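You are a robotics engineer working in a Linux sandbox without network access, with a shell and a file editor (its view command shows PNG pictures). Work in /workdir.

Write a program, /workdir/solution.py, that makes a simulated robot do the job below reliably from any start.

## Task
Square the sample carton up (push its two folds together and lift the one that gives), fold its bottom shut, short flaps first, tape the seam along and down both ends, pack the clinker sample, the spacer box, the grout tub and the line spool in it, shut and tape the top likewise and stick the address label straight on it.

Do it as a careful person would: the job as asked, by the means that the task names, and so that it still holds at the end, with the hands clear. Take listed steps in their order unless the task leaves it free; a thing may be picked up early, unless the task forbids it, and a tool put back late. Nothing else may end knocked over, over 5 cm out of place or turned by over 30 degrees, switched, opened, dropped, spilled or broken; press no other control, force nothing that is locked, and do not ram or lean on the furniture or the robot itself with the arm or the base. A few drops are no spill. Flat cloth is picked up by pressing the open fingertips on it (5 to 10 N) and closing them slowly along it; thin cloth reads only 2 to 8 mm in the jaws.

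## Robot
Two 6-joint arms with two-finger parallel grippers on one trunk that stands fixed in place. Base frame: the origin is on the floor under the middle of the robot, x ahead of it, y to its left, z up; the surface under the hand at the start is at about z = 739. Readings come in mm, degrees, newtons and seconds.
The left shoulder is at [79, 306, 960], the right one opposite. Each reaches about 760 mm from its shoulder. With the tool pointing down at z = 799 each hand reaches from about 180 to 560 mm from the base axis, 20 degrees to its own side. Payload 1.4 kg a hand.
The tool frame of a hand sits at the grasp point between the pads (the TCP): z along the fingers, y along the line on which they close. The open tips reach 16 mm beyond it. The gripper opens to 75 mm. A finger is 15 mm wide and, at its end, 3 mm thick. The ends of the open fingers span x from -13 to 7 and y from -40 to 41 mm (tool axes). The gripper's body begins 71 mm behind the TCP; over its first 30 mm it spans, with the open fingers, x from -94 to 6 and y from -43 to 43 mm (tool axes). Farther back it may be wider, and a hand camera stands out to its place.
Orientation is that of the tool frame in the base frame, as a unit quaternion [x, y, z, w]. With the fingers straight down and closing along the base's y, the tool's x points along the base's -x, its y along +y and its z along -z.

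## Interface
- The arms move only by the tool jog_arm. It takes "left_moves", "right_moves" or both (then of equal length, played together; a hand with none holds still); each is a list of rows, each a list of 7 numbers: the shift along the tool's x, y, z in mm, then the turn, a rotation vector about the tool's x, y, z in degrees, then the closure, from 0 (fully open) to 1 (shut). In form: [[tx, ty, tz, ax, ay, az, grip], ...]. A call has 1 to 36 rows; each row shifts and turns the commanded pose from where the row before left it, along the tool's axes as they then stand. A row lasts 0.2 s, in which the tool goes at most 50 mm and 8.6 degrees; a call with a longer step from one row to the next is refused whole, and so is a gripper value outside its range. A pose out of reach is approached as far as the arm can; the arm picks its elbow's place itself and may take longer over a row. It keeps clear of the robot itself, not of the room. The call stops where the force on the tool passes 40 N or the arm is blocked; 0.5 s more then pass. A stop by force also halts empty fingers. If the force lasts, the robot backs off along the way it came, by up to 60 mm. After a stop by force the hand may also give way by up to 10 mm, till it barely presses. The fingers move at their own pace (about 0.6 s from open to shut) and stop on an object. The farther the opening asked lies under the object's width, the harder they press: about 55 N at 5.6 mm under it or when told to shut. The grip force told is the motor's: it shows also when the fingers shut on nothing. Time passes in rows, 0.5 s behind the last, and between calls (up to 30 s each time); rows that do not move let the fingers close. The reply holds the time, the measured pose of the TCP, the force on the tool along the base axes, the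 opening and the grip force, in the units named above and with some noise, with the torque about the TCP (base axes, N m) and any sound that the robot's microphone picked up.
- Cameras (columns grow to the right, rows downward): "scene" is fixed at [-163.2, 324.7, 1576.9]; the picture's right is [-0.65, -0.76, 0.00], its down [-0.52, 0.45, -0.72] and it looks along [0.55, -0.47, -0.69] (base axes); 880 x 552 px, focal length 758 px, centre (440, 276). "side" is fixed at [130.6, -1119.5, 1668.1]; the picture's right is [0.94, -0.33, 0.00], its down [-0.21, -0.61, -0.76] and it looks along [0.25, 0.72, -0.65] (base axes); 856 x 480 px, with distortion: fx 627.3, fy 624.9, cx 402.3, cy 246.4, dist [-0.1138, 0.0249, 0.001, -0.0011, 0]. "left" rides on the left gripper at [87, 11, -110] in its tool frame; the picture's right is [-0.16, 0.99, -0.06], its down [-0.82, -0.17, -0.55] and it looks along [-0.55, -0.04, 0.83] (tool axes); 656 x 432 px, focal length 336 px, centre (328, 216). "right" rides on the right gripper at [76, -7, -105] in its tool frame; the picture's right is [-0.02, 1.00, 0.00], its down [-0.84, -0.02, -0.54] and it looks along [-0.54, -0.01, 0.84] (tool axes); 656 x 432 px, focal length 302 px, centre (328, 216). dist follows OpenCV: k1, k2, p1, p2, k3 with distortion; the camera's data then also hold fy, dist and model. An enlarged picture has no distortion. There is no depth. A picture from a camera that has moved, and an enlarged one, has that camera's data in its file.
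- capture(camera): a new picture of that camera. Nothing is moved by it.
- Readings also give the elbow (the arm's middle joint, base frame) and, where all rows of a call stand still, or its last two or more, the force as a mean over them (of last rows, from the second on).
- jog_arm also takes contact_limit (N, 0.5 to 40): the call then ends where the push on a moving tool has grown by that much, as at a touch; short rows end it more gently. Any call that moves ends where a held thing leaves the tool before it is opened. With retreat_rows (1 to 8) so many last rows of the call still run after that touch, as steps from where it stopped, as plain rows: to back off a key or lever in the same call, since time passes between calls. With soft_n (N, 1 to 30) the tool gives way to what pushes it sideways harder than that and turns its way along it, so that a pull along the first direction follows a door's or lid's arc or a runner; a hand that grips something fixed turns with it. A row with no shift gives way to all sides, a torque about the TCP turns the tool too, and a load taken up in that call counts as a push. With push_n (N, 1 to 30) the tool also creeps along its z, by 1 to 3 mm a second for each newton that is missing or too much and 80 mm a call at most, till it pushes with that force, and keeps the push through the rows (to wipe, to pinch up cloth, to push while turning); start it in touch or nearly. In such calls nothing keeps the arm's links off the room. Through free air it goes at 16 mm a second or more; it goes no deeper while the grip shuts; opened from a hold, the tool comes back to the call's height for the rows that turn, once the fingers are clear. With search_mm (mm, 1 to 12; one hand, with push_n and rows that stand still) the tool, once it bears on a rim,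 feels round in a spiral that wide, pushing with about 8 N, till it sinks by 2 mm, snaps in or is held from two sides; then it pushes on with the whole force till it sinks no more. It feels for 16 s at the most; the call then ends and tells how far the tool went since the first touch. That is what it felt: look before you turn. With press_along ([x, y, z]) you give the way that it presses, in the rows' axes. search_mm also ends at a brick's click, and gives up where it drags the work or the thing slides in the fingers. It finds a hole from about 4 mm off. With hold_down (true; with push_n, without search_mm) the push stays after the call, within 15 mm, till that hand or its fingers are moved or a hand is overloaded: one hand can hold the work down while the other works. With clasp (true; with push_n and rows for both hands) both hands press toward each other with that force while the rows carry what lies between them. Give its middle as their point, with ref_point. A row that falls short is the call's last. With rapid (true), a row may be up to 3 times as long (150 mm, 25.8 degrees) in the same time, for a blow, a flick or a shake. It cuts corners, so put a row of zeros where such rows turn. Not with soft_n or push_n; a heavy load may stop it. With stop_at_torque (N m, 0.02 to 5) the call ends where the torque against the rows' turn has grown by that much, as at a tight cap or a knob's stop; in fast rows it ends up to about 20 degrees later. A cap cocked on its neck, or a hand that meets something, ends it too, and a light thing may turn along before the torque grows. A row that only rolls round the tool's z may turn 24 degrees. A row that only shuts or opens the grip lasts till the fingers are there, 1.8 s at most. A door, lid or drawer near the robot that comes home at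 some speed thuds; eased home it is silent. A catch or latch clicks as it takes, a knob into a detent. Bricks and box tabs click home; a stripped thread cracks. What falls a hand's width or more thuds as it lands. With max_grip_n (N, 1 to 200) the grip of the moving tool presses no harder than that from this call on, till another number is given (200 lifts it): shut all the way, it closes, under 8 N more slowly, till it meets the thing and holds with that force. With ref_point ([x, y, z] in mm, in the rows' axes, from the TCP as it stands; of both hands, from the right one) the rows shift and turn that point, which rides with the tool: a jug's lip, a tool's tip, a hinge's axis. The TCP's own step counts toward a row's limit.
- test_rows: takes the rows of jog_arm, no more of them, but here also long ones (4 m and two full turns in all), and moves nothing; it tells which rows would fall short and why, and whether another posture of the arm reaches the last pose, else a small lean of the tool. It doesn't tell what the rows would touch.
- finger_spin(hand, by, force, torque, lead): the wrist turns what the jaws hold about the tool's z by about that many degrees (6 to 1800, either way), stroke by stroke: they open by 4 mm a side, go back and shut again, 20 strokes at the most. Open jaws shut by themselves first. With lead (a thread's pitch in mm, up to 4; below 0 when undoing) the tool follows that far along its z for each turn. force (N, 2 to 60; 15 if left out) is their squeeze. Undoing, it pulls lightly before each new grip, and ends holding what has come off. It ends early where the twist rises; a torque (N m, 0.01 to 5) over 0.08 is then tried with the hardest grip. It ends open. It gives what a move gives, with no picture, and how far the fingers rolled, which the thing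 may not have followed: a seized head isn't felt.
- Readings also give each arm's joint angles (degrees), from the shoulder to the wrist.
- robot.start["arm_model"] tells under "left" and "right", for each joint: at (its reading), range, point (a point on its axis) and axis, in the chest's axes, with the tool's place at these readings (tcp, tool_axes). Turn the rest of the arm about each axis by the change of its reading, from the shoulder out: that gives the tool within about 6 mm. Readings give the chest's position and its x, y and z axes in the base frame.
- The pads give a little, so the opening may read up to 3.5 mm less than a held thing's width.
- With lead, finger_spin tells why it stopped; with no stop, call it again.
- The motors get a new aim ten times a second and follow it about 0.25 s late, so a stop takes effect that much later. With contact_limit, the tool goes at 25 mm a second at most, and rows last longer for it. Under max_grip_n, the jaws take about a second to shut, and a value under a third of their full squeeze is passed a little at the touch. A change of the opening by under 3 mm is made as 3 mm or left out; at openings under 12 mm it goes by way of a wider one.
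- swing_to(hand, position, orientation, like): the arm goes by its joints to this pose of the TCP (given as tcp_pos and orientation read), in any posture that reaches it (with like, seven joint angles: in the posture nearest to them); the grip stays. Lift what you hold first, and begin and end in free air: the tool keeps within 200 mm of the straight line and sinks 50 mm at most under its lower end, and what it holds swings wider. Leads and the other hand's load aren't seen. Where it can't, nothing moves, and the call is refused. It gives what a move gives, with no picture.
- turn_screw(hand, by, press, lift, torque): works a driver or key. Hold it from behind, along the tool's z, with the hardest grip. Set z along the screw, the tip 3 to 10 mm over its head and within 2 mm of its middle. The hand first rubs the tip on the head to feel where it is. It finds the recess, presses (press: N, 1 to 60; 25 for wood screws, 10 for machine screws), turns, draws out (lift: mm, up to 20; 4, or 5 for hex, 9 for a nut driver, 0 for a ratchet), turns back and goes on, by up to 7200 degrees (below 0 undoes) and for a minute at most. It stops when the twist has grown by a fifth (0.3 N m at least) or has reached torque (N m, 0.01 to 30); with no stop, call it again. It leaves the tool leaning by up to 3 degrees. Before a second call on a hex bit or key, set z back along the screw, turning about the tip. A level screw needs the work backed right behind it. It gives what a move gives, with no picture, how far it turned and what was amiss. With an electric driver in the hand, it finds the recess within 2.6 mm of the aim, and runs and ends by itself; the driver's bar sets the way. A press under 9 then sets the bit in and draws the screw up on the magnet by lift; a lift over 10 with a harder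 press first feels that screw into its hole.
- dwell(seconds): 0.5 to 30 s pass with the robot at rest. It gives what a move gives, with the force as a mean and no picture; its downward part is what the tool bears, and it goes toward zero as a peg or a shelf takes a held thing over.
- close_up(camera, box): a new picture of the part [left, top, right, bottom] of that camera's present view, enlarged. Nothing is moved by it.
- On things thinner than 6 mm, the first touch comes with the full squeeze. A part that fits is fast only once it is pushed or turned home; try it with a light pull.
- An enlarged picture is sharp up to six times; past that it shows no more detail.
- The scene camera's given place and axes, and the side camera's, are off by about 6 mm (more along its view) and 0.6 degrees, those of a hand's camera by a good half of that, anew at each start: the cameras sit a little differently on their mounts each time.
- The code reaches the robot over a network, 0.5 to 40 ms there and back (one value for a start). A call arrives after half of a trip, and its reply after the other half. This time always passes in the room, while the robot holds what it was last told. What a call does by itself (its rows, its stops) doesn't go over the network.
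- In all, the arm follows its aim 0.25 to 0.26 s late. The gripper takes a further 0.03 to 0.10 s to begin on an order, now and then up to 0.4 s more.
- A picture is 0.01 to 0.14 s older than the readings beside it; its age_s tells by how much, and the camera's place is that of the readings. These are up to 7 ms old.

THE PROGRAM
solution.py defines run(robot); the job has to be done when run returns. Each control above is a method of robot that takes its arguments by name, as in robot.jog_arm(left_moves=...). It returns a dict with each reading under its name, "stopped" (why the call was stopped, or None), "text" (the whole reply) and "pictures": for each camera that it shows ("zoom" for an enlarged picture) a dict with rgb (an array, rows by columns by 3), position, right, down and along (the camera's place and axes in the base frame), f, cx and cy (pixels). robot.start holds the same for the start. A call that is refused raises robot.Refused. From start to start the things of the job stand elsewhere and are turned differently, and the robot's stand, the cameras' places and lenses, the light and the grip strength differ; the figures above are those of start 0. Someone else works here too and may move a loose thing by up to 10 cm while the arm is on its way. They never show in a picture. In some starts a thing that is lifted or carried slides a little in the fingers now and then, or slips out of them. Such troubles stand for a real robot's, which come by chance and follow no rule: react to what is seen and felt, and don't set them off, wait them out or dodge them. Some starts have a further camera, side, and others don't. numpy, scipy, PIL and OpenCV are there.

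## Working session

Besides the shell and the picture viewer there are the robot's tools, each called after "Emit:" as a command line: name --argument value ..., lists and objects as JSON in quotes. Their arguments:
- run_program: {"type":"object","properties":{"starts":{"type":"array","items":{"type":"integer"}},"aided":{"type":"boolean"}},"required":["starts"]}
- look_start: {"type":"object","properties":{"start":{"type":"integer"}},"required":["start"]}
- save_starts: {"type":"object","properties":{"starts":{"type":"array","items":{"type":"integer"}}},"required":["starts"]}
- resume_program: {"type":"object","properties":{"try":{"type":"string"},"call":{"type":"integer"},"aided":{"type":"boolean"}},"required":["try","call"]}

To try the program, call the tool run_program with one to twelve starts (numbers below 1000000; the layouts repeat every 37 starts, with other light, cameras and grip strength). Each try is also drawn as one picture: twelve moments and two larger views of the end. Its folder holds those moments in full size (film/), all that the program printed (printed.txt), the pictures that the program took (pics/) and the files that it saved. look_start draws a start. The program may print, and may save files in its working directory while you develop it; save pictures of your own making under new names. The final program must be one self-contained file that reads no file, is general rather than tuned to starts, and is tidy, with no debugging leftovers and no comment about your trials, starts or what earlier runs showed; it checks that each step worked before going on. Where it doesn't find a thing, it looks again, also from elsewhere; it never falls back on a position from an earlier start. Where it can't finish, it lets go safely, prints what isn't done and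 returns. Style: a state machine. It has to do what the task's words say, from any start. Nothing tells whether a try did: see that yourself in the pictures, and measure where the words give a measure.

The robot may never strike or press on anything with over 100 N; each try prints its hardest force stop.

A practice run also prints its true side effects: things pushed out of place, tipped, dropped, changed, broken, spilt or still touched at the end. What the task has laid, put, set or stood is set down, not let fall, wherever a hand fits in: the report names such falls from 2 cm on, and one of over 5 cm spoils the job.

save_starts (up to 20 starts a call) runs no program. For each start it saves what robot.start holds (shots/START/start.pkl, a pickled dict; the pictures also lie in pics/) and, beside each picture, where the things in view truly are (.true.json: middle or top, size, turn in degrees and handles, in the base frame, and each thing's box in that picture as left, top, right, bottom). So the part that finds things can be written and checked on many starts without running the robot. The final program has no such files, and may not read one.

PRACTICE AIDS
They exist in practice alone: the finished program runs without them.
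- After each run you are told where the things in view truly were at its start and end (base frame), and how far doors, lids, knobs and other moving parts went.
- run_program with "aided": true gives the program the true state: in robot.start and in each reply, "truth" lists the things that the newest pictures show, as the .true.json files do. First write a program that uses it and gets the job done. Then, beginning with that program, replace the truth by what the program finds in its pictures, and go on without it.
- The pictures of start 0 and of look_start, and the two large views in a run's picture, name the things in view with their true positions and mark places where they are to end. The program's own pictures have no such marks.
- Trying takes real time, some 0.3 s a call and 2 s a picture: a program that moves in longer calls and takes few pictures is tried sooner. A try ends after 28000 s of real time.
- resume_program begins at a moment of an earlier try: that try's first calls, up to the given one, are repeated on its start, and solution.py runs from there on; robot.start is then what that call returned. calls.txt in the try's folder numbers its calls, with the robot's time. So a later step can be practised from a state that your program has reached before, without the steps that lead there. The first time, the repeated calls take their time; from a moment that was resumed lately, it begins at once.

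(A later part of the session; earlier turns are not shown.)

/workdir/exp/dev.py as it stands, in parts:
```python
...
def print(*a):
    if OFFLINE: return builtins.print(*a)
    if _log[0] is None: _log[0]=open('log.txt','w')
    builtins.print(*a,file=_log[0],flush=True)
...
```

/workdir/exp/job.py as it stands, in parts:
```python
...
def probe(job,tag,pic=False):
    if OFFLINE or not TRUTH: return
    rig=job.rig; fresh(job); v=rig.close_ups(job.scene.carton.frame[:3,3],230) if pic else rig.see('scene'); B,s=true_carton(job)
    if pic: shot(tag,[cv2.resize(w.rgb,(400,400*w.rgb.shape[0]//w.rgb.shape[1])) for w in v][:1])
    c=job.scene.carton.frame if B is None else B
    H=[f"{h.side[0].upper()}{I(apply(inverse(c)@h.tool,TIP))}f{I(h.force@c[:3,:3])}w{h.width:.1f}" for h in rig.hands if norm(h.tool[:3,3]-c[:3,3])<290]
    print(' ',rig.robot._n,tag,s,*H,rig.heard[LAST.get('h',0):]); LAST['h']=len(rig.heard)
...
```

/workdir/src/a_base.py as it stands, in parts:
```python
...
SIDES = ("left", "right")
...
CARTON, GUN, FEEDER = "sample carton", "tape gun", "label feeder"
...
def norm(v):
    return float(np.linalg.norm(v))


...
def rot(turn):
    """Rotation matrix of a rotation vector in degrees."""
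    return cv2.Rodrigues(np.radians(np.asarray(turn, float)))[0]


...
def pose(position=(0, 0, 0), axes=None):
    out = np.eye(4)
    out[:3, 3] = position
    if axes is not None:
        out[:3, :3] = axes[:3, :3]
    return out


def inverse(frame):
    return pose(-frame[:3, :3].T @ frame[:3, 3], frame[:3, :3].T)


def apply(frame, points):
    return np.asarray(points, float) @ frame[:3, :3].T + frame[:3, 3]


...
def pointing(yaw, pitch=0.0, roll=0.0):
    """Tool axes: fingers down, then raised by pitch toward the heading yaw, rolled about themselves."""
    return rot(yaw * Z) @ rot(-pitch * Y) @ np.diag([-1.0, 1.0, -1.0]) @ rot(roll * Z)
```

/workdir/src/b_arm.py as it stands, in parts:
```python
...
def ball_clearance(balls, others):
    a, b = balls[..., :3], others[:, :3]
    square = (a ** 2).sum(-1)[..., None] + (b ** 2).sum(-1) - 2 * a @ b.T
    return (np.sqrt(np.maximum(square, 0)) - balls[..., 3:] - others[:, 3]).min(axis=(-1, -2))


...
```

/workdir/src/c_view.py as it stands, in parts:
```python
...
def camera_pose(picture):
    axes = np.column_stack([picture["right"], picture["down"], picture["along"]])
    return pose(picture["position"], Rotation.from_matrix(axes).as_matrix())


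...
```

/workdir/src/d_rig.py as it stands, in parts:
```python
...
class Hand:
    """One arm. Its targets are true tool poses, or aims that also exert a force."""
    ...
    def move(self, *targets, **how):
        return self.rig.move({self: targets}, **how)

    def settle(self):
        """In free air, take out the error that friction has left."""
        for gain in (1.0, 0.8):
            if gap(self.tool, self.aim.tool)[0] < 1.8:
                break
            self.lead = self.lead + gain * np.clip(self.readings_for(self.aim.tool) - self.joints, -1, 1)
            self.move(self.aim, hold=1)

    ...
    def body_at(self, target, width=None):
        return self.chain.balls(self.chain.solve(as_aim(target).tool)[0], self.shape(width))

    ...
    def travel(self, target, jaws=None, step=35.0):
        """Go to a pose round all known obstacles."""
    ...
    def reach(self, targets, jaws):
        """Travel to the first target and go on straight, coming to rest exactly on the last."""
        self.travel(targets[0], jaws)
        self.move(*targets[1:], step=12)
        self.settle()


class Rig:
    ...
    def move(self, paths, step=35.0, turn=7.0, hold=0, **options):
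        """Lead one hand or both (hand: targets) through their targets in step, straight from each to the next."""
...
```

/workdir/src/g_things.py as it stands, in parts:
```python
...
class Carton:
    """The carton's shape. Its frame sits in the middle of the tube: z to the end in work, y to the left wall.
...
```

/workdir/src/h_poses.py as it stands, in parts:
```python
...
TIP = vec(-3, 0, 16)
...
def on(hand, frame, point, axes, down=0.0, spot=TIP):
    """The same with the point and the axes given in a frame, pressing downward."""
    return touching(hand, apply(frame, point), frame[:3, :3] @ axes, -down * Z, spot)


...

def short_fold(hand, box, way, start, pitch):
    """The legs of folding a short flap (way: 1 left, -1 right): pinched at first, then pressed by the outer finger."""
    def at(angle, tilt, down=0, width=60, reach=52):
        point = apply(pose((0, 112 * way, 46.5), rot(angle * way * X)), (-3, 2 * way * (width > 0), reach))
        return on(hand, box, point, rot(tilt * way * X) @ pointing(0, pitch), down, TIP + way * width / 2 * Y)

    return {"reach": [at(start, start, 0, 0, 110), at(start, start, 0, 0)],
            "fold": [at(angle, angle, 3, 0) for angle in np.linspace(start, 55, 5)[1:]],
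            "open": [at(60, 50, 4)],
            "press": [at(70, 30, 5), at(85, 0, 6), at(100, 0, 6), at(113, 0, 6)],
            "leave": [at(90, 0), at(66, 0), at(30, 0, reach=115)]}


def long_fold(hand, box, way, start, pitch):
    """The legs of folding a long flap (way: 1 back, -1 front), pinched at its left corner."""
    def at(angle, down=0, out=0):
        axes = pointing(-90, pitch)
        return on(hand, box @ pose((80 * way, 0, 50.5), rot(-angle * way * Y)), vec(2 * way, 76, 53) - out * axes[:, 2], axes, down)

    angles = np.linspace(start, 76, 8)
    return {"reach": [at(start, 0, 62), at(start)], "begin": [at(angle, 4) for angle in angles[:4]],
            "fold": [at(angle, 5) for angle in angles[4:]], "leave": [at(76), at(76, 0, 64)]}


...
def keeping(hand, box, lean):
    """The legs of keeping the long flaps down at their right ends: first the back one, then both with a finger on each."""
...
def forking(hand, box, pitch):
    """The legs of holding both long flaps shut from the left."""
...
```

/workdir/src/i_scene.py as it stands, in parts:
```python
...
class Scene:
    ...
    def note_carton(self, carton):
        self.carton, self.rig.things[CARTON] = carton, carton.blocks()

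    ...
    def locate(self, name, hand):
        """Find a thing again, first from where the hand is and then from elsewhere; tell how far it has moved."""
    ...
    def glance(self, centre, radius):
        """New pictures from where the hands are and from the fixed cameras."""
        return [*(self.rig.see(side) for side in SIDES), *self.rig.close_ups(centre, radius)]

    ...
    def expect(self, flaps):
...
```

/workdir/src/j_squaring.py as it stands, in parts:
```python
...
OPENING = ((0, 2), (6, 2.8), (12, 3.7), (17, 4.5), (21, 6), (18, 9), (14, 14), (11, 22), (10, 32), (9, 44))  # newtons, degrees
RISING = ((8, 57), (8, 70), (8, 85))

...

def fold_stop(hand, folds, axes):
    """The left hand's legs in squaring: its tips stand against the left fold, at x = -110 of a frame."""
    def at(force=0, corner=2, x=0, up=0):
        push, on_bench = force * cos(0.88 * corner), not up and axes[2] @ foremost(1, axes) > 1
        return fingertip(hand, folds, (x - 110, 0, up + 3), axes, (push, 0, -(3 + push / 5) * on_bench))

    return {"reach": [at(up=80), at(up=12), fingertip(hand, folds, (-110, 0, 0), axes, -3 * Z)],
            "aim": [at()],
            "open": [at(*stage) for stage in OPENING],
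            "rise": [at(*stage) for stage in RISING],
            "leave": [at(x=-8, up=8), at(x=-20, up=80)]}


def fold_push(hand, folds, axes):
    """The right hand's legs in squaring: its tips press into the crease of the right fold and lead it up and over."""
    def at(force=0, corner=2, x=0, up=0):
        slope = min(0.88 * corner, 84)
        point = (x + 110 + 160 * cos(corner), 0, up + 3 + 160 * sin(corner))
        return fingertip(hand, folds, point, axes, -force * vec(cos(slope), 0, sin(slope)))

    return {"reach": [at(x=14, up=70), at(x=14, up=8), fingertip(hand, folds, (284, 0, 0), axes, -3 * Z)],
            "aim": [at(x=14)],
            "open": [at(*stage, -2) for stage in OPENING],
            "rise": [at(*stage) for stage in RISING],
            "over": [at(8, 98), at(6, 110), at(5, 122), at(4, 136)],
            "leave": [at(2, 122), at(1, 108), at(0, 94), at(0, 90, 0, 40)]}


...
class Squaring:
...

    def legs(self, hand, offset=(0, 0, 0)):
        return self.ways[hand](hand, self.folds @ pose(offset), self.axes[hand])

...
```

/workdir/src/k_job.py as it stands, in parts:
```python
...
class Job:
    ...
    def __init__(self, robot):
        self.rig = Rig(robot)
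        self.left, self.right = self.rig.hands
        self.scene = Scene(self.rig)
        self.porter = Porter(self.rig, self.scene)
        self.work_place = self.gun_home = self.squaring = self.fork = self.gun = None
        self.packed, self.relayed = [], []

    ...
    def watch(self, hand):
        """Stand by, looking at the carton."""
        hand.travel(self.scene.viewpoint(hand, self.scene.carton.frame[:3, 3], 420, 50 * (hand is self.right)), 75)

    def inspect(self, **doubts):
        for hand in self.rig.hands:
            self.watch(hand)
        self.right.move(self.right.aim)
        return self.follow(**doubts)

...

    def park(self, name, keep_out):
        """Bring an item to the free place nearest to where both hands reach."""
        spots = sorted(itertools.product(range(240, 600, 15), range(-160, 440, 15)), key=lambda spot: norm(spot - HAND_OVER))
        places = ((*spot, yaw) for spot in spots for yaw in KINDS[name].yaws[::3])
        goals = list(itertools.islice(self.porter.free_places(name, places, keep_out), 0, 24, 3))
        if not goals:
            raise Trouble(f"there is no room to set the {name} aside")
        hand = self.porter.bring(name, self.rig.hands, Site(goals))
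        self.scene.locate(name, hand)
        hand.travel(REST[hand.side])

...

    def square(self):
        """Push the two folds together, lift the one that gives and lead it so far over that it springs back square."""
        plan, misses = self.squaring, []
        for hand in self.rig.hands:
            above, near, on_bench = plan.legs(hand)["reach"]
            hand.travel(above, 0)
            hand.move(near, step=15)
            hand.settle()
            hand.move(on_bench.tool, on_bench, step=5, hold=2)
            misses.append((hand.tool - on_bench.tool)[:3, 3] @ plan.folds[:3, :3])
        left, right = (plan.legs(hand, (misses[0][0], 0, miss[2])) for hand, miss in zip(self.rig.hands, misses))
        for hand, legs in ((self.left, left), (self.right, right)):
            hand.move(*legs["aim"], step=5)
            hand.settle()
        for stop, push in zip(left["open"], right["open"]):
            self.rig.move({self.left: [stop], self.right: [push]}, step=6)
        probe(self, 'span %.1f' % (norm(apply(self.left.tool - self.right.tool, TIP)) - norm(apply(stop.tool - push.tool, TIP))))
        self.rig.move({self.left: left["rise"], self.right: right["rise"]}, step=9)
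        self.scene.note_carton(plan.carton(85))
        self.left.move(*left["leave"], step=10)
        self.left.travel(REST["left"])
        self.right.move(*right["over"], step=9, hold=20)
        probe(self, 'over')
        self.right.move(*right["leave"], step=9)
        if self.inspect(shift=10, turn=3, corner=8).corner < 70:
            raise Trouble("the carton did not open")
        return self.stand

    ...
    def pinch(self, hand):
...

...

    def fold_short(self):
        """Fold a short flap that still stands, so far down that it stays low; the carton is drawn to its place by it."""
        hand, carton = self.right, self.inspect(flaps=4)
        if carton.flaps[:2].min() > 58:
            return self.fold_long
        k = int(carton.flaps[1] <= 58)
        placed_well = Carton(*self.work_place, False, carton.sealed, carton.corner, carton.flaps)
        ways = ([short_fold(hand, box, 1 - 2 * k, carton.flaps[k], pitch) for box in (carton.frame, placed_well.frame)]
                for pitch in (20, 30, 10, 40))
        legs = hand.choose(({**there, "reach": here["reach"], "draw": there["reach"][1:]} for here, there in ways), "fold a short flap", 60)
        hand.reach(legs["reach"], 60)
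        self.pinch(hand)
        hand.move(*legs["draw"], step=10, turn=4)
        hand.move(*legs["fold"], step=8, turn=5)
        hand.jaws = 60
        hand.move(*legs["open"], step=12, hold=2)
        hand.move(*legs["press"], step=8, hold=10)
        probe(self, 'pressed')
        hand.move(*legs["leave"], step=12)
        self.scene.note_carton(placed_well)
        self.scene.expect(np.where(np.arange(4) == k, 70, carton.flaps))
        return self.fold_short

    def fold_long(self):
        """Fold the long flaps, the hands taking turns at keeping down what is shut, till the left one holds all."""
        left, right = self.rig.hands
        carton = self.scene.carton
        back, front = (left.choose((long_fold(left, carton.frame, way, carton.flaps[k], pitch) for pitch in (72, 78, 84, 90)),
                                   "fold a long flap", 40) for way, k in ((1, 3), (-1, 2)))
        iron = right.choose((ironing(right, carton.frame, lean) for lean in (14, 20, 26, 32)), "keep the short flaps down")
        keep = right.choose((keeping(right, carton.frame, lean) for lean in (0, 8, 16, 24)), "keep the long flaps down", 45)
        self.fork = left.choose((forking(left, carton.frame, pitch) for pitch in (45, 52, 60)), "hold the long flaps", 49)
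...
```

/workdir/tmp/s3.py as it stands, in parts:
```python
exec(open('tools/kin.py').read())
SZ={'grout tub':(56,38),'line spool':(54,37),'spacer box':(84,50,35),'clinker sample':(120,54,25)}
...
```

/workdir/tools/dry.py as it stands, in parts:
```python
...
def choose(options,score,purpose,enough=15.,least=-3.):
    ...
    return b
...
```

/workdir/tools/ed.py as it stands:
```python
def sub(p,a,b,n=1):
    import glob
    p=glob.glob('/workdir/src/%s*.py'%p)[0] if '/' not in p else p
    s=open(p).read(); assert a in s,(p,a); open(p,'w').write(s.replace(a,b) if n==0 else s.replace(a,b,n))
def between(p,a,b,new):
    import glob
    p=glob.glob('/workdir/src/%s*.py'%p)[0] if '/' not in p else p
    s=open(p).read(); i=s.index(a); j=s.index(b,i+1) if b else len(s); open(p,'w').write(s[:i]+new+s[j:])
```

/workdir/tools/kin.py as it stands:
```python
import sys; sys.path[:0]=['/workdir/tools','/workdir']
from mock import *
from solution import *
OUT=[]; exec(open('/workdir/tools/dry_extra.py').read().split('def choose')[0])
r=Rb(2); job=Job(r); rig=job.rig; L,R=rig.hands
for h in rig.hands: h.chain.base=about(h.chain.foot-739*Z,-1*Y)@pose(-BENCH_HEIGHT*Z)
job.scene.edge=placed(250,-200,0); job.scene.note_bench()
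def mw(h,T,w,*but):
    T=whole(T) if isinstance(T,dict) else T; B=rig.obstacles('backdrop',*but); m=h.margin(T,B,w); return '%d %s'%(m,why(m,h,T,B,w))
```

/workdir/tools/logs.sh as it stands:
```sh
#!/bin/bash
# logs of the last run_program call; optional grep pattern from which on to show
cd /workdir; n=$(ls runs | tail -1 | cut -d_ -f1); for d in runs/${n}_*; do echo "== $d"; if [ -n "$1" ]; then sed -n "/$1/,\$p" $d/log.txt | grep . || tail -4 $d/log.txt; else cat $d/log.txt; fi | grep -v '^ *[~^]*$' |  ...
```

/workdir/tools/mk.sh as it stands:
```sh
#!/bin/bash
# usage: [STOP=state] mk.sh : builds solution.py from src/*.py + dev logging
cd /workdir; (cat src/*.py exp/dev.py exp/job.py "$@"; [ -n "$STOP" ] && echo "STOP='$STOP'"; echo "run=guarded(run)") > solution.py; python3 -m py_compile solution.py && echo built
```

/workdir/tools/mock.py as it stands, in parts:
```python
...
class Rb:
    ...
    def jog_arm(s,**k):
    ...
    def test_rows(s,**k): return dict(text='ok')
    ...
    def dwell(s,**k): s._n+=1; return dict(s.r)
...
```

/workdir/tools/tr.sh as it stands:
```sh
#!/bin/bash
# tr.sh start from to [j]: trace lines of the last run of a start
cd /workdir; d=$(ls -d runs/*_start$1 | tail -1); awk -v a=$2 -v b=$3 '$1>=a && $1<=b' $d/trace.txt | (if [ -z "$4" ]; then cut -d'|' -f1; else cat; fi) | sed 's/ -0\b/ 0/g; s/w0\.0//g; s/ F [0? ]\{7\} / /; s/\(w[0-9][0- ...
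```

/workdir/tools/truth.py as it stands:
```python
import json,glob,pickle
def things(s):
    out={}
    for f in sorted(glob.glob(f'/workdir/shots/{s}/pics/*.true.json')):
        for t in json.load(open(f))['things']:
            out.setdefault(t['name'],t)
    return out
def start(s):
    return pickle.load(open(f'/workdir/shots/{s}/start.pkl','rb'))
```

```bash
cd /workdir
cat > tmp/e.py <<'E'
exec(open('tools/ed.py').read())
between('h_','def short_fold','def long_fold','''UNPINCHING = ((67, 46, 14), (74, 28, 22), (82, 10, 30), (90, 0, 34))  # the flap's angle, the hand's tilt, the jaws' width


def short_fold(hand, box, way, start, pitch):
    """The legs of folding a short flap (way: 1 left, -1 right): pinched at first, then pressed by the outer finger."""
    def at(angle, tilt, width=34, down=0, reach=60):
        point = apply(pose((0, 112 * way, 46.5), rot(angle * way * X)), (-25, 2 * way * (width > 0), reach))
        return on(hand, box, point, rot(tilt * way * X) @ pointing(0, pitch), down, TIP + way * width / 2 * Y)

    return {"reach": [at(start, start, 0, reach=110), at(start, start, 0)],
            "fold": [at(angle, angle, 0, 3) for angle in np.linspace(start, 60, 5)[1:]],
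            "open": [at(*stage, 5) for stage in UNPINCHING],
            "press": [at(100, 0, down=6), at(113, 0, down=6)],
            "leave": [at(90, 0), at(66, 0), at(30, 0, reach=115)]}


''')
between('k_','    def fold_short','    def fold_long','''    def fold_short(self):
        """Fold a short flap that still stands, so far down that it stays low; the carton is drawn to its place by it."""
        hand, carton = self.right, self.scene.carton
        if carton.flaps[:2].min() > 58:
            return self.fold_long
        k = int(carton.flaps[1] <= 58)
        placed_well = Carton(*self.work_place, False, carton.sealed, carton.corner, carton.flaps)
        ways = ([short_fold(hand, box, 1 - 2 * k, carton.flaps[k], pitch) for box in (carton.frame, placed_well.frame)]
                for pitch in (15, 20, 10, 30, 40))
        legs = hand.choose(({**there, "reach": here["reach"], "draw": there["reach"][1:]} for here, there in ways), "fold a short flap", 40)
        self.watch(self.left)
        hand.reach(legs["reach"], 50)
        self.pinch(hand)
        hand.move(*legs["draw"], step=10, turn=4)
        hand.move(*legs["fold"], step=8, turn=5)
        for (*_, hand.jaws), aim in zip(UNPINCHING, legs["open"]):
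            hand.move(aim, step=12, turn=7)
        hand.move(*legs["press"], step=8, hold=10)
        probe(self, 'pressed')
        hand.move(*legs["leave"], step=12)
        self.scene.note_carton(placed_well)
        self.scene.expect(np.where(np.arange(4) == k, 60, carton.flaps))
        self.inspect(shift=10, turn=4, flaps=np.where(np.arange(4) == k, 22, 4))
        return self.fold_short

''')
sub('k_','self.scene.carton.frame[:3, 3], 420, 50 * (hand is self.right)), 75)','self.scene.carton.frame[:3, 3], *((420, 50) if hand is self.right else (540, 0))), 75)')
between('k_','    def square','        self.rig.move({self.left: left["rise"]','''    def square(self):
        """Push the two folds together, lift the one that gives and lead it so far over that it springs back square."""
        plan, misses = self.squaring, []
        for hand in self.rig.hands:
            above, near, on_bench = plan.legs(hand)["reach"]
            hand.travel(above, 0)
            hand.move(near, step=15)
            hand.settle()
            hand.move(on_bench.tool, on_bench, step=5, hold=2)
            misses.append((hand.tool - on_bench.tool)[:3, 3] @ plan.folds[:3, :3])
        higher, harder = PUSHES[self.pushes % len(PUSHES)]
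        self.pushes += 1
        left, right = (plan.legs(hand, (misses[0][0], 0, miss[2] + higher * (hand is self.right)), harder)
                       for hand, miss in zip(self.rig.hands, misses))
        for hand, legs in ((self.left, left), (self.right, right)):
            hand.move(*legs["aim"], step=5)
            hand.settle()
        for stop, push in zip(left["open"], right["open"]):
            self.rig.move({self.left: [stop], self.right: [push]}, step=6)
        excess = norm(apply(self.left.tool - self.right.tool, TIP)) - norm(apply(stop.tool - push.tool, TIP))
        probe(self, 'span %.1f' % excess)
        if excess > 5:
            self.rig.move({self.left: left["undo"], self.right: right["undo"]}, step=8)
            self.find_flat_carton()
            return self.clear
''')
sub('k_','''        for hand in self.rig.hands:
            self.watch(hand)
        self.scene.locate(CARTON, self.right)
        print''','''        self.find_flat_carton()
        print''')
sub('k_','    def park(','''    def find_flat_carton(self):
        for hand in self.rig.hands:
            self.watch(hand)
        return self.scene.locate(CARTON, self.right)

    def park(''')
sub('k_','self.packed, self.relayed = [], []','self.packed, self.relayed, self.pushes = [], [], 0')
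sub('j_s','RISING = ','PUSHES = ((1.5, 1), (4, 1.2), (0, 1.3), (6, 1.4))  # how much higher and harder each attempt pushes\nRISING = ')
sub('j_s','def fold_stop(hand, folds, axes):','def fold_stop(hand, folds, axes, harder=1):')
sub('j_s','def fold_push(hand, folds, axes):','def fold_push(hand, folds, axes, harder=1):')
sub('j_s','''            "open": [at(*stage) for stage in OPENING],
''','''            "open": [at(harder * force, corner) for force, corner in OPENING],
            "undo": [at(8, 22), at(8), at(), at(x=-8, up=8), at(x=-20, up=80)],
''')
sub('j_s','''            "open": [at(*stage, -2) for stage in OPENING],
''','''            "open": [at(harder * force, corner, -2) for force, corner in OPENING],
            "undo": [at(8, 22), at(8), at(), at(x=14, up=8), at(x=14, up=70)],
''')
sub('j_s','''offset=(0, 0, 0)):
        return self.ways[hand](hand, self.folds @ pose(offset), self.axes[hand])''','''offset=(0, 0, 0), harder=1):
        return self.ways[hand](hand, self.folds @ pose(offset), self.axes[hand], harder)''')
E
python3 tmp/e.py && STOP=tip_over tools/mk.sh && timeout 300 python3 tools/dry.py 13 2
```

```text
built
13 n176 12s W1 sq 0/35/0 0/16/-36 R:gun R:gun
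2 n200 21s W1 (-19 7 -16) L:sam L:spo sq 0/35/0 0/16/-36 R:gun
```

Emit:
run_program --starts '[13,2]' --aided true

```text
start 13: the program ran to its end; ended at 534 s after 413 calls; force stops 1, the hardest at 57 N; side effects: sample carton back bottom is still touched; sample carton front bottom is still touched; picture: runs/069_start13/film.png
truly, at the start (base frame, mm): sample carton middle [433.0, -211.0, 735.0], turned -91.0 degrees; clinker sample middle [396.0, 40.0, 746.0], turned 93.0 degrees; sample carton inside top [388.0, -210.0, 817.0], turned -91.0 degrees; spacer box middle [555.0, 14.0, 752.0], turned 4.0 degrees; grout tub middle [470.0, 186.0, 751.0], turned -150.0 degrees; line spool middle [346.0, 216.0, 753.0], turned -103.0 degrees; address label middle [588.0, 133.0, 809.0], turned -103.0 degrees; sample carton left bottom flap middle [346.0, -179.0, 742.0], turned to 0.0 degrees (shut 90.0, open 0.0); sample carton front bottom flap middle [341.0, -209.0, 735.0], turned to 0.0 degrees (shut 90.0, open 0.0); sample carton left wall middle [433.0, -181.0, 742.0], turned to 2.0 degrees (shut 90.0, open 0.0); sample carton back bottom flap middle [338.0, -369.0, 745.0], turned to 0.0 degrees (shut 90.0, open 0.0); sample carton back wall middle [429.0, -371.0, 745.0], turned to 178.0 degrees (shut 90.0, open 0.0); sample carton right bottom flap middle [341.0, -399.0, 738.0], turned to -0.0 degrees (shut 90.0, open 0.0); sample carton left top flap middle [521.0, -183.0, 742.0], turned to 0.0 degrees (shut 90.0, open 0.0); sample carton right wall middle [428.0, -402.0, 738.0], turned to 2.0 degrees (shut 90.0, open 0.0); sample carton front top flap middle [524.0, -213.0, 735.0], turned to 0.0 degrees (shut 90.0, open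 0.0)
truly, at the end (base frame, mm): sample carton middle [415.0, -262.0, 865.0], turned -59.0 degrees; clinker sample middle [396.0, 40.0, 746.0], turned 93.0 degrees; sample carton inside top [485.0, -219.0, 910.0], turned -59.0 degrees; spacer box middle [555.0, 14.0, 752.0], turned 4.0 degrees; grout tub middle [470.0, 186.0, 751.0], turned -150.0 degrees; line spool middle [346.0, 216.0, 753.0], turned -103.0 degrees; address label middle [588.0, 133.0, 809.0], turned -103.0 degrees; sample carton left bottom flap middle [448.0, -155.0, 912.0], turned to 89.5 degrees (shut 90.0, open 0.0); sample carton right bottom flap middle [519.0, -278.0, 912.0], turned to 89.6 degrees (shut 90.0, open 0.0); sample carton front bottom flap middle [450.0, -241.0, 918.0], turned to 86.4 degrees (shut 90.0, open 0.0); sample carton back bottom flap middle [518.0, -193.0, 921.0], turned to 82.1 degrees (shut 90.0, open 0.0); sample carton left wall middle [426.0, -121.0, 865.0], turned to 91.9 degrees (shut 90.0, open 0.0); sample carton right wall middle [542.0, -312.0, 865.0], turned to 91.9 degrees (shut 90.0, open 0.0); sample carton back wall middle [552.0, -172.0, 865.0], turned to 88.1 degrees (shut 90.0, open 0.0); sample carton left top flap middle [426.0, -121.0, 778.0], turned to 0.1 degrees (shut 90.0, open 0.0); sample carton right top flap middle [541.0, -312.0, 778.0], turned to -0.1 degrees (shut 90.0, open 0.0)
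truly, parts that move: sample carton left bottom flap turns from 90 (shut) to 0 (open) degrees: 0 at the start, -1.3 to 126.2 on the way, 89.5 at the end; sample carton front bottom flap turns from 90 (shut) to 0 (open) degrees: 0 at the start, -1 to 90.3 on the way, 86.4 at the end; sample carton left wall turns from 90 (shut) to 0 (open) degrees: 2 at the start, 2 to 135 on the way, 91.9 at the end; sample carton back bottom flap turns from 90 (shut) to 0 (open) degrees: 0 at the start, -3.8 to 90.3 on the way, 82.1 at the end; sample carton back wall turns from 90 (shut) to 0 (open) degrees: 178 at the start, 45 to 178 on the way, 88.1 at the end; sample carton right bottom flap turns from 90 (shut) to 0 (open) degrees: -0 at the start, -0.2 to 125.6 on the way, 89.6 at the end; sample carton left top flap turns from 90 (shut) to 0 (open) degrees: 0 at the start, 0 to 0.1 on the way, 0.1 at the end; sample carton right wall turns from 90 (shut) to 0 (open) degrees: 2 at the start, 2 to 135 on the way, 91.9 at the end

start 2: the program ran to its end; ended at 392 s after 305 calls; force stops 0; side effects: sample carton back bottom is still touched; picture: runs/069_start2/film.png
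truly, at the start (base frame, mm): sample carton middle [464.0, -227.0, 736.0], turned -54.0 degrees; clinker sample middle [412.0, -7.0, 747.0], turned -177.0 degrees; sample carton inside top [428.0, -253.0, 818.0], turned -54.0 degrees; spacer box middle [496.0, 95.0, 751.0], turned -67.0 degrees; grout tub middle [356.0, 69.0, 754.0], turned 119.0 degrees; line spool middle [510.0, -17.0, 753.0], turned 60.0 degrees; address label middle [612.0, 21.0, 809.0], turned -78.0 degrees; sample carton left bottom flap middle [375.0, -254.0, 743.0], turned to 0.0 degrees (shut 90.0, open 0.0); sample carton front bottom flap middle [390.0, -281.0, 736.0], turned to 0.0 degrees (shut 90.0, open 0.0); sample carton left wall middle [446.0, -203.0, 743.0], turned to 2.0 degrees (shut 90.0, open 0.0); sample carton left top flap middle [517.0, -151.0, 743.0], turned to 0.0 degrees (shut 90.0, open 0.0); sample carton back bottom flap middle [484.0, -410.0, 746.0], turned to 0.0 degrees (shut 90.0, open 0.0); sample carton front top flap middle [538.0, -173.0, 736.0], turned to 0.0 degrees (shut 90.0, open 0.0); sample carton back wall middle [558.0, -356.0, 746.0], turned to 178.0 degrees (shut 90.0, open 0.0); sample carton right bottom flap middle [505.0, -432.0, 739.0], turned to -0.0 degrees (shut 90.0, open 0.0); sample carton back top flap middle [632.0, -303.0, 746.0], turned to 0.0 degrees (shut 90.0, open 0.0)
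truly, at the end (base frame, mm): sample carton middle [459.0, -221.0, 863.0], turned -61.0 degrees; clinker sample middle [387.0, 155.0, 747.0], turned 151.0 degrees; sample carton inside top [521.0, -187.0, 924.0], turned -61.0 degrees; spacer box middle [496.0, 95.0, 751.0], turned -67.0 degrees; grout tub middle [356.0, 69.0, 754.0], turned 119.0 degrees; line spool middle [356.0, -10.0, 753.0], turned 61.0 degrees; address label middle [612.0, 21.0, 809.0], turned -78.0 degrees; sample carton back bottom flap middle [591.0, -174.0, 987.0], turned to 1.0 degrees (shut 90.0, open 0.0); sample carton back wall middle [608.0, -164.0, 898.0], turned to 98.2 degrees (shut 90.0, open 0.0); sample carton right bottom flap middle [572.0, -300.0, 965.0], turned to -1.5 degrees (shut 90.0, open 0.0); sample carton left bottom flap middle [463.0, -104.0, 966.0], turned to 0.0 degrees (shut 90.0, open 0.0); sample carton front bottom flap middle [442.0, -231.0, 952.0], turned to 0.2 degrees (shut 90.0, open 0.0); sample carton right wall middle [588.0, -290.0, 880.0], turned to 81.8 degrees (shut 90.0, open 0.0); sample carton left wall middle [480.0, -95.0, 880.0], turned to 81.8 degrees (shut 90.0, open 0.0); sample carton back top flap middle [626.0, -154.0, 809.0], turned to 0.0 degrees (shut 90.0, open 0.0); sample carton right top flap middle [605.0, -281.0, 795.0], turned to 0.0 degrees (shut 90.0, open 0.0)
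truly, parts that move: sample carton left bottom flap turns from 90 (shut) to 0 (open) degrees: 0 at the start, 0 to 0 on the way, 0 at the end; sample carton front bottom flap turns from 90 (shut) to 0 (open) degrees: 0 at the start, 0 to 0.2 on the way, 0.2 at the end; sample carton left wall turns from 90 (shut) to 0 (open) degrees: 2 at the start, 2 to 135 on the way, 81.8 at the end; sample carton left top flap turns from 90 (shut) to 0 (open) degrees: 0 at the start, 0 to 0 on the way, 0 at the end; sample carton back bottom flap turns from 90 (shut) to 0 (open) degrees: 0 at the start, -8.2 to 14.2 on the way, 1 at the end; sample carton front top flap turns from 90 (shut) to 0 (open) degrees: 0 at the start, 0 to 0 on the way, 0 at the end; sample carton back wall turns from 90 (shut) to 0 (open) degrees: 178 at the start, 45 to 178 on the way, 98.2 at the end; sample carton right bottom flap turns from 90 (shut) to 0 (open) degrees: -0 at the start, -2.9 to -0 on the way, -1.5 at the end
```

```bash
cd /workdir && tools/logs.sh SQUARE
```

```text
== runs/069_start13
139 SQUARE
  178 span -4.6 d(50 25 4)(-1 0 0) W42 L(-53 169 -3)f(3 6 1) R(57 -168 -9)f(4 -8 0) 
  191 over d(-24 63 4)(0 0 0) W135 R(61 -56 -8)f(10 -2 2) 
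  203 track (427 -196 -10) W89 (0 0 0 0) q0.50 | true d(-1 0 0)(0 0 0) W89 F 0 0 0 0
203 STAND
  214 light d(-1 -1 0)(0 0 0) W88 F 0 0 0 -4 R(81 39 94)f(0 0 0)w11.2 
  236 track (478 -211 30) W83 (1 0 2 2) q0.54 | true d(0 0 1)(0 0 0) W83 F 0 0 0 1
236 READY_GUN
  243 find tape gun (490 -551 -19) q0.55 err (3 0 -1)
  268 find tape gun (432 -551 20) q0.40 err (4 2 -1)
268 READY_GUN
268 FOLD_SHORT
  293 pressed d(-19 -3 1)(0 0 1) W88 F 0 126 0 -2 R(-26 -39 14)f(1 0 3)w34.4 
  305 track (470 -228 35) W83 (-1 70 0 0) q0.40 | true d(-3 1 1)(0 0 -3) W88 F 0 70 0 -2
305 FOLD_SHORT
  328 pressed d(8 0 1)(0 0 -5) W87 F 126 70 -1 -1 R(-36 44 15)f(0 0 3)w33.6 
  340 track (474 -213 29) W83 (69 71 -1 -1) q0.38 | true d(-1 -6 1)(0 0 0) W88 F 70 70 -1 -1
340 FOLD_SHORT
340 FOLD_LONG
  353 iron d(0 -6 1)(0 0 0) W88 F 109 98 -1 -1 L(83 82 102)f(0 2 1)w2.6 R(-8 70 35)f(1 0 4) 
  356 begun d(-1 -5 1)(0 0 0) W88 F 109 98 -1 30 L(55 82 94)f(1 -1 4)w2.6 R(-7 69 34)f(0 0 3) 
  363 back d(-1 -6 1)(0 0 0) W88 F 88 89 -1 76 L(31 81 62)f(0 -3 5)w2.6 R(22 -65 68)f(-3 2 5) 
  380 front d(1 -6 1)(0 0 0) W88 F 90 90 76 90 L(-27 81 61)f(-1 1 5)w2.4 R(19 -65 50)f(1 -1 13) 
  389 both d(1 -6 1)(0 0 0) W88 F 89 90 77 85 L(-27 81 61)f(0 -4 3)w2.6 R(-1 -66 67)f(2 0 11)w45.2 
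  396 shut d(0 15 1)(0 0 -2) W92 F 90 90 90 84 L(-13 122 68)f(0 0 0)w12.6 R(0 -73 51)f(3 0 20)w45.2 
  TROUBLE stopped in row 9 (left hand): the force on the tool passed its limit at 57 N (the readings are from after the stop); the commanded pose is now the measured one
  414 trouble d(1 -11 1)(0 0 1) W92 F 90 90 86 82 L(-1 55 66)f(1 0 3)w48.8 R(-1 -72 61)f(-1 0 2)w45.6 
  File "solution.py", line 2118, in <lambda>
    old=getattr(cls,name); new=functools.wraps(old)(lambda *a,**k:f(old,*a,**k)); setattr(cls,name,new)
  File "solution.py", line 2160, in _
    try: old(self,rows,options)
  File "solution.py", line 623, in jog
    raise Trouble(stop)
<run_path>.Trouble: stopped in row 9 (left hand): the force on the tool passed its limit at 57 N (the readings are from after the stop); the commanded pose is now the measured one
== runs/069_start2
217 SQUARE
  264 span -3.4 d(47 27 -2)(-5 0 0) W39 L(-49 173 -5)f(1 7 -1) R(52 -170 -8)f(4 -7 1) 
  275 over d(-23 69 -9)(-4 0 0) W135 R(56 -64 2)f(3 -2 0) 
  287 track (447 -207 22) W88 (0 0 0 0) q0.46 | true d(0 0 -1)(0 0 0) W89 F 0 0 0 0
287 STAND
  296 light d(0 1 -5)(1 0 0) W90 F 0 0 0 -8 R(83 0 97)f(1 0 0)w13.3 
   >> # 303 right hand out of reach, approached as far as the arm can row 1 (row 1: the arm can't take that pose from this posture; short by 0.0 mm and 6.0 degrees)
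  TROUBLE right hand out of reach, approached as far as the arm can
  306 trouble d(62 -13 -74)(6 77 5) W82 F 0 -2 0 1 R(64 -3 103)f(0 0 1)w50.3 
  File "solution.py", line 2118, in <lambda>
    old=getattr(cls,name); new=functools.wraps(old)(lambda *a,**k:f(old,*a,**k)); setattr(cls,name,new)
  File "solution.py", line 2160, in _
    try: old(self,rows,options)
  File "solution.py", line 623, in jog
    raise Trouble(stop)
<run_path>.Trouble: right hand out of reach, approached as far as the arm can
```

```bash
cd /workdir && tools/tr.sh 13 389 414; echo; tools/tr.sh 2 292 306 j; echo; tools/tr.sh 13 212 226 j
```

```text
390 grip<fold_long L(-28 76 60)e(1 0 -5)f(0 -1 4)w12 d(0 -6 1)(0 0 0) W88 F 90 90 81 89  
392 fold_long<_run_code L(-9 137 68)e(1 0 -2)f(1 -2 0)w12 d(1 15 1)(0 0 -2) W92 F 89 90 82 77  
394 fold_long<_run_code R(-3 -58 52)e(-3 13 -2)f(3 0 20)w45 d(0 15 1)(0 0 -2) W92 F 90 90 90 84  
397 travel<reach L(1 126 106)e(1 0 -2)f(-1 3 -1)w48 d(0 16 1)(0 0 -2) W92 F 90 90 90 84  
399 reach<fold_long L(2 61 90)e(2 8 4)f(-2 8 0)w48 d(0 15 1)(0 0 -2) W92 F 90 90 90 84  
401 settle<reach L(1 58 90)e(1 5 4)f(-1 12 1)w48 d(-1 15 1)(0 0 -2) W92 F 90 90 90 84  
403 settle<reach L(1 56 91)e(1 3 5)f(0 9 4)w48 d(-1 14 2)(1 0 -2) W92 F 90 90 90 84  
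405 fold_long<_run_code L(0 47 90)e(1 -6 27)f(1 8 9)w48 d(-1 12 4)(2 0 -2) W92 F 90 90 90 84  
407 fold_long<_run_code L(-2 49 74)e(-2 -4 12)f(1 7 15)w48 d(-1 3 10)(5 0 -2) W92 F 90 90 90 86  
409 fold_long<_run_code L(-5 53 61)e(-4 0 -1)f(1 9 20)w48 d(-1 2 10)(6 0 -2) W92 F 90 90 90 90  
411 fold_long<_run_code R(1 -83 62)e(3 -11 -35)f(-1 0 2)w45 d(1 -11 1)(0 0 1) W92 F 90 90 86 82  

292 stand<_run_code R(73 0 96)e(-1 0 0)f(0 1 0)w75 d(0 0 -1)(0 0 0) W89  | (-23 0 154 -12 35 52)(-23 0 153 -12 35 52)
294 grip<stand R(84 0 91)e(9 -1 -5)f(1 0 0)w13 d(0 1 -5)(1 0 0) W90 F 0 0 0 -8  | (-23 0 153 -14 33 52)(-23 0 153 -12 35 52)
297 stand<_run_code R(171 -3 29)e(-5 1 1)f(-2 1 1)w3.3 d(52 -1 -16)(1 29 1) W87 F 0 0 0 -2  | (-14 -4 130 9 41 60)(-14 -4 129 9 40 60)
299 grip<pinch R(171 -4 28)e(-5 0 0)f(-1 1 1)w2.6 d(52 -1 -16)(2 29 1) W87 F 0 0 0 -2  | (-14 -4 129 9 41 60)(-14 -4 129 9 40 60)
301 stand<_run_code R(168 -10 -112)e(25 2 -8)f(4 1 2)w2.6 d(60 -8 -65)(5 76 4) W85 F 0 -3 0 14  | (0 45 46 69 59 61)(0 48 47 70 60 60)
303 grip<stand R(177 -11 -115)e(34 2 -11)f(1 0 0)w50 d(62 -13 -74)(6 77 5) W82 F 0 -2 0 1  | (0 45 46 68 58 61)(0 48 47 70 60 60)

212 grip<stand R(80 38 94)e(4 -3 -1)f(0 0 0)w11 d(-1 -1 0)(0 0 0) W88 F 0 0 0 -4  | (64 9 147 -16 155 -40)(64 10 147 -15 153 -39)
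215 stand<_run_code R(174 52 32)e(-2 1 1)f(-1 -1 0)w3.2 d(60 12 -22)(11 27 9) W88 F 0 0 0 -2  | (49 -8 133 5 131 -67)(49 -8 132 5 131 -68)
217 grip<pinch R(174 51 32)e(-2 1 2)f(0 1 0)w2.6 d(60 12 -22)(11 27 9) W88 F 0 0 0 -2  | (49 -8 133 5 131 -67)(49 -8 132 5 131 -68)
219 stand<_run_code R(147 68 -91)e(6 3 -3)f(0 -1 2)w2.6 d(50 -3 -54)(30 85 30) W84 F 0 0 0 8  | (23 42 47 79 88 -96)(23 43 47 80 88 -96)
221 grip<stand R(140 66 -88)e(-1 0 0)f(1 1 -1)w50 d(47 -4 -52)(31 86 32) W83 F 0 0 0 1  | (23 42 48 79 88 -97)(23 43 47 80 88 -96)
223 stand<_run_code R(86 40 143)e(0 -1 -4)f(-1 0 -1)w50 d(13 9 1)(0 0 2) W83 F 0 0 0 1  | (22 36 49 77 87 -97)(22 35 48 77 87 -96)
225 travel<watch L(-62 318 228)e(-1 -1 1)f(1 -1 2)w75 d(13 9 1)(0 0 2) W83 F 0 0 0 1  | (50 -13 97 54 89 -2)(51 -13 97 54 90 -2)
```

```bash
cd /workdir && ls runs/069_start2 | head -30; sed -n '298,308p' runs/069_start2/calls.txt | cut -c1-400; tools/tr.sh 2 276 292 j
```

```text
calls.txt
film
film.png
log.txt
p01.pkl
p01_track.png
p02_trouble.png
pics
printed.txt
solution.py
trace.txt
298 384.7 s test_rows
299 386.0 s jog_arm
300 386.0 s test_rows
301 389.8 s jog_arm
302 389.8 s test_rows
303 391.8 s jog_arm
304 391.9 s close_up
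305 391.9 s close_up
276 square<_run_code R(123 -104 -8)e(-1 0 0)f(-1 1 1) d(0 13 -4)(-4 0 0) W89  | (-12 24 86 44 57 -27)(-13 24 85 45 57 -27)
278 travel<watch L(224 326 69)e(-1 -1 1)f(-1 0 0)w75 d(0 13 -4)(-4 0 0) W89  | (53 -21 114 41 90 0)(53 -22 114 41 90 0)
280 travel<watch R(218 -18 174)e(0 0 1)f(1 0 -1)w75 d(0 13 -4)(-4 0 0) W89  | (-13 -18 105 70 67 -46)(-13 -18 105 70 67 -46)
282 inspect<square R(218 -18 173)e(0 0 1)f(0 0 -1)w75 d(0 13 -4)(-4 0 0) W89  | (-13 -18 105 70 67 -46)(-13 -18 105 70 67 -46)
288 travel<stand L(110 635 -55)e(0 0 -2)f(0 0 1)w75 d(0 0 -1)(0 0 0) W89  | (-25 1 111 66 91 -5)(-25 1 111 67 91 -5)
290 travel<stand R(72 1 132)e(-2 1 1)f(-1 -2 0)w75 d(0 0 -1)(0 0 0) W89  | (-30 -5 156 0 31 41)(-30 -5 156 -1 31 42)
292 stand<_run_code R(73 0 96)e(-1 0 0)f(0 1 0)w75 d(0 0 -1)(0 0 0) W89  | (-23 0 154 -12 35 52)(-23 0 153 -12 35 52)
```

```bash
cd /workdir && cat > solution.py <<'E'
import re
def run(robot):
    f=open('log.txt','w')
    def p(tag,r): print(tag,'\n'.join(l for l in r['text'].splitlines() if not l.startswith(('left','chest'))),file=f,flush=True)
    p('start',robot.start)
    p('test',robot.test_rows(right_moves=[[0,0,0,0,0,0,1]]))
    p('dwell',robot.dwell(seconds=1))
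    p('jog',robot.jog_arm(right_moves=[[0,0,0,0,0,0,1]]*2))
    p('jog',robot.jog_arm(right_moves=[[0,0,0,0,0,0,.33]]*3))
E
```

```text
(no output)
```

Emit:
resume_program --try "069_start2" --call 302

```text
start 2: the program ran to its end; ended at 394 s after 4 calls; force stops 0; side effects: sample carton back bottom is still touched; picture: runs/070_start2/film.png
truly, at the start (base frame, mm): sample carton middle [464.0, -227.0, 736.0], turned -54.0 degrees; clinker sample middle [412.0, -7.0, 747.0], turned -177.0 degrees; sample carton inside top [428.0, -253.0, 818.0], turned -54.0 degrees; spacer box middle [496.0, 95.0, 751.0], turned -67.0 degrees; grout tub middle [356.0, 69.0, 754.0], turned 119.0 degrees; line spool middle [510.0, -17.0, 753.0], turned 60.0 degrees; address label middle [612.0, 21.0, 809.0], turned -78.0 degrees; sample carton left bottom flap middle [375.0, -254.0, 743.0], turned to 0.0 degrees (shut 90.0, open 0.0); sample carton front bottom flap middle [390.0, -281.0, 736.0], turned to 0.0 degrees (shut 90.0, open 0.0); sample carton left wall middle [446.0, -203.0, 743.0], turned to 2.0 degrees (shut 90.0, open 0.0); sample carton left top flap middle [517.0, -151.0, 743.0], turned to 0.0 degrees (shut 90.0, open 0.0); sample carton back bottom flap middle [484.0, -410.0, 746.0], turned to 0.0 degrees (shut 90.0, open 0.0); sample carton front top flap middle [538.0, -173.0, 736.0], turned to 0.0 degrees (shut 90.0, open 0.0); sample carton back wall middle [558.0, -356.0, 746.0], turned to 178.0 degrees (shut 90.0, open 0.0); sample carton right bottom flap middle [505.0, -432.0, 739.0], turned to -0.0 degrees (shut 90.0, open 0.0); sample carton back top flap middle [632.0, -303.0, 746.0], turned to 0.0 degrees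 (shut 90.0, open 0.0)
truly, at the end (base frame, mm): sample carton middle [458.0, -223.0, 863.0], turned -61.0 degrees; clinker sample middle [387.0, 155.0, 747.0], turned 151.0 degrees; sample carton inside top [521.0, -187.0, 923.0], turned -61.0 degrees; spacer box middle [496.0, 95.0, 751.0], turned -67.0 degrees; grout tub middle [356.0, 69.0, 754.0], turned 119.0 degrees; line spool middle [356.0, -10.0, 753.0], turned 61.0 degrees; address label middle [612.0, 21.0, 809.0], turned -78.0 degrees; sample carton back bottom flap middle [591.0, -172.0, 984.0], turned to 1.3 degrees (shut 90.0, open 0.0); sample carton back wall middle [607.0, -163.0, 894.0], turned to 97.7 degrees (shut 90.0, open 0.0); sample carton right bottom flap middle [573.0, -299.0, 965.0], turned to -1.5 degrees (shut 90.0, open 0.0); sample carton left bottom flap middle [464.0, -103.0, 965.0], turned to 0.0 degrees (shut 90.0, open 0.0); sample carton front bottom flap middle [443.0, -231.0, 953.0], turned to 0.2 degrees (shut 90.0, open 0.0); sample carton right wall middle [588.0, -290.0, 879.0], turned to 82.3 degrees (shut 90.0, open 0.0); sample carton left wall middle [478.0, -95.0, 879.0], turned to 82.3 degrees (shut 90.0, open 0.0); sample carton back top flap middle [623.0, -154.0, 805.0], turned to 0.0 degrees (shut 90.0, open 0.0); sample carton right top flap middle [602.0, -282.0, 793.0], turned to 0.0 degrees (shut 90.0, open 0.0)
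truly, parts that move: sample carton left bottom flap turns from 90 (shut) to 0 (open) degrees: 0 at the start, 0 to 0 on the way, 0 at the end; sample carton front bottom flap turns from 90 (shut) to 0 (open) degrees: 0 at the start, 0 to 0.2 on the way, 0.2 at the end; sample carton left wall turns from 90 (shut) to 0 (open) degrees: 2 at the start, 2 to 135 on the way, 82.3 at the end; sample carton left top flap turns from 90 (shut) to 0 (open) degrees: 0 at the start, 0 to 0 on the way, 0 at the end; sample carton back bottom flap turns from 90 (shut) to 0 (open) degrees: 0 at the start, -8.2 to 14.2 on the way, 1.3 at the end; sample carton front top flap turns from 90 (shut) to 0 (open) degrees: 0 at the start, 0 to 10.4 on the way, 1.3 at the end; sample carton back wall turns from 90 (shut) to 0 (open) degrees: 178 at the start, 45 to 178 on the way, 97.7 at the end; sample carton right bottom flap turns from 90 (shut) to 0 (open) degrees: -0 at the start, -2.9 to -0 on the way, -1.5 at the end
```

```bash
cd /workdir && tools/logs.sh
```

```text
== runs/070_start2
start every row is in reach
test every row is in reach
dwell clock: 391.4
right_tcp_pos: [559.8, -181.6, 1006.1]
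right_orientation: [0.442, 0.841, 0.311, 0.006]
right_wrist_force: [-0.7, 0.1, 4.1]
right_mean force: [-0.61, 0.37, 4.38]
right_wrist_torque: [-0.15, 0.06, 0.1]
right_gripper_width: 2.6
right_grasp_force: 59.6
right_joint angles: [-0.1, 45.4, 0.0, 46.2, 68.9, 58.7, 60.8]
right_elbow: [268.0, -300.2, 1145.1]
jog clock: 392.3
right_tcp_pos: [559.8, -181.6, 1006.1]
right_orientation: [0.442, 0.841, 0.311, 0.006]
right_wrist_force: [-2.0, 0.1, 2.6]
right_mean force: [-0.98, 0.6, 4.14]
right_wrist_torque: [-0.2, 0.04, 0.11]
right_gripper_width: 2.6
right_grasp_force: 59.6
right_joint angles: [-0.1, 45.4, 0.0, 46.2, 68.9, 58.7, 60.8]
right_elbow: [268.0, -300.2, 1145.1]
right joints allow a turn about the tool's z of: [50.0, -90.0]
jog clock: 394.2
right_tcp_pos: [564.6, -180.8, 1015.4]
right_orientation: [0.436, 0.839, 0.326, 0.02]
right_wrist_force: [0.5, -1.1, 0.0]
right_mean force: [0.56, 0.04, 0.95]
right_wrist_torque: [-0.01, 0.02, 0.02]
right_gripper_width: 50.3
right_grasp_force: 0.6
right_joint angles: [-0.2, 44.7, 0.0, 46.2, 67.3, 58.0, 61.2]
right_elbow: [266.1, -301.1, 1148.1]
right hand out of reach, approached as far as the arm can: row 1 (row 1: the arm can't take that pose from this posture; short by 0.0 mm and 6.0 degrees)
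right joints allow a turn about the tool's z of: [50.0, -40.0]
```

```bash
cd /workdir && STOP=tip_over tools/mk.sh; tools/tr.sh 13 394 405 j | cut -d'|' -f2; cat > tmp/q.py <<'E'
exec(open('tools/kin.py').read().replace('Rb(2)','Rb(13)'))
print(L.camera[:3,3],R.camera[:3,3])
box=Carton(474,-213,29,False,False).frame
for lean in (0,8,16):
  k=keeping(R,box,lean); f=forking(L,box,45)
  print(lean,mw(R,k,45),[round(ball_clearance(L.body_at(a,49),R.body_at(b,45))) for a in (f['reach'][1],f['press'][0]) for b in (k['shut'][0],k['leave'][1])])
import truth as TR
print(np.array([[(inverse(Hand(None,s,TR.start(k)).read)@camera_pose(TR.start(k)['pictures'][s]))[:3,3] for s in SIDES] for k in range(0,37,3)]).reshape(-1,6).round())
E
python3 tmp/q.py
```

```text
built
 (0 35 69 66 88 59)(-1 41 73 67 93 59)
 (43 19 105 -2 76 -10)(43 18 104 -1 76 -10)
 (47 46 52 41 81 -11)(47 48 51 40 81 -11)
 (47 47 50 42 81 -12)(48 49 50 39 82 -11)
 (47 47 50 42 81 -11)(48 49 50 38 82 -11)
 (47 45 56 33 80 -11)(48 49 58 35 82 -11)
[  90.2    1.5 -108.7] [  85.5   -8.8 -105. ]
0 -112 r#1/12:j3 [4, 1, 3, 17]
8 36 r#1/12:j3 [-8, -6, -9, 12]
16 80 r#1/12:j3 [-9, -4, -13, 12]
[[  87.   10. -110.   77.   -7. -106.]
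 [  82.    6. -107.   82.  -13. -111.]
 [  81.    7. -105.   84.   -2. -106.]
 [  79.    7. -107.   83.  -11. -108.]
 [  86.    5. -110.   90.   -8. -109.]
 [  83.   12. -110.   84.   -5. -105.]
 [  84.   11. -106.   89.  -13. -110.]
 [  85.   13. -107.   81.   -6. -110.]
 [  84.    5. -109.   80.   -9. -108.]
 [  89.    7. -109.   82.   -5. -107.]
 [  84.    9. -106.   81.   -8. -108.]
 [  88.   11. -110.   78.   -9. -106.]
 [  78.    8. -105.   89.  -14. -109.]]
```

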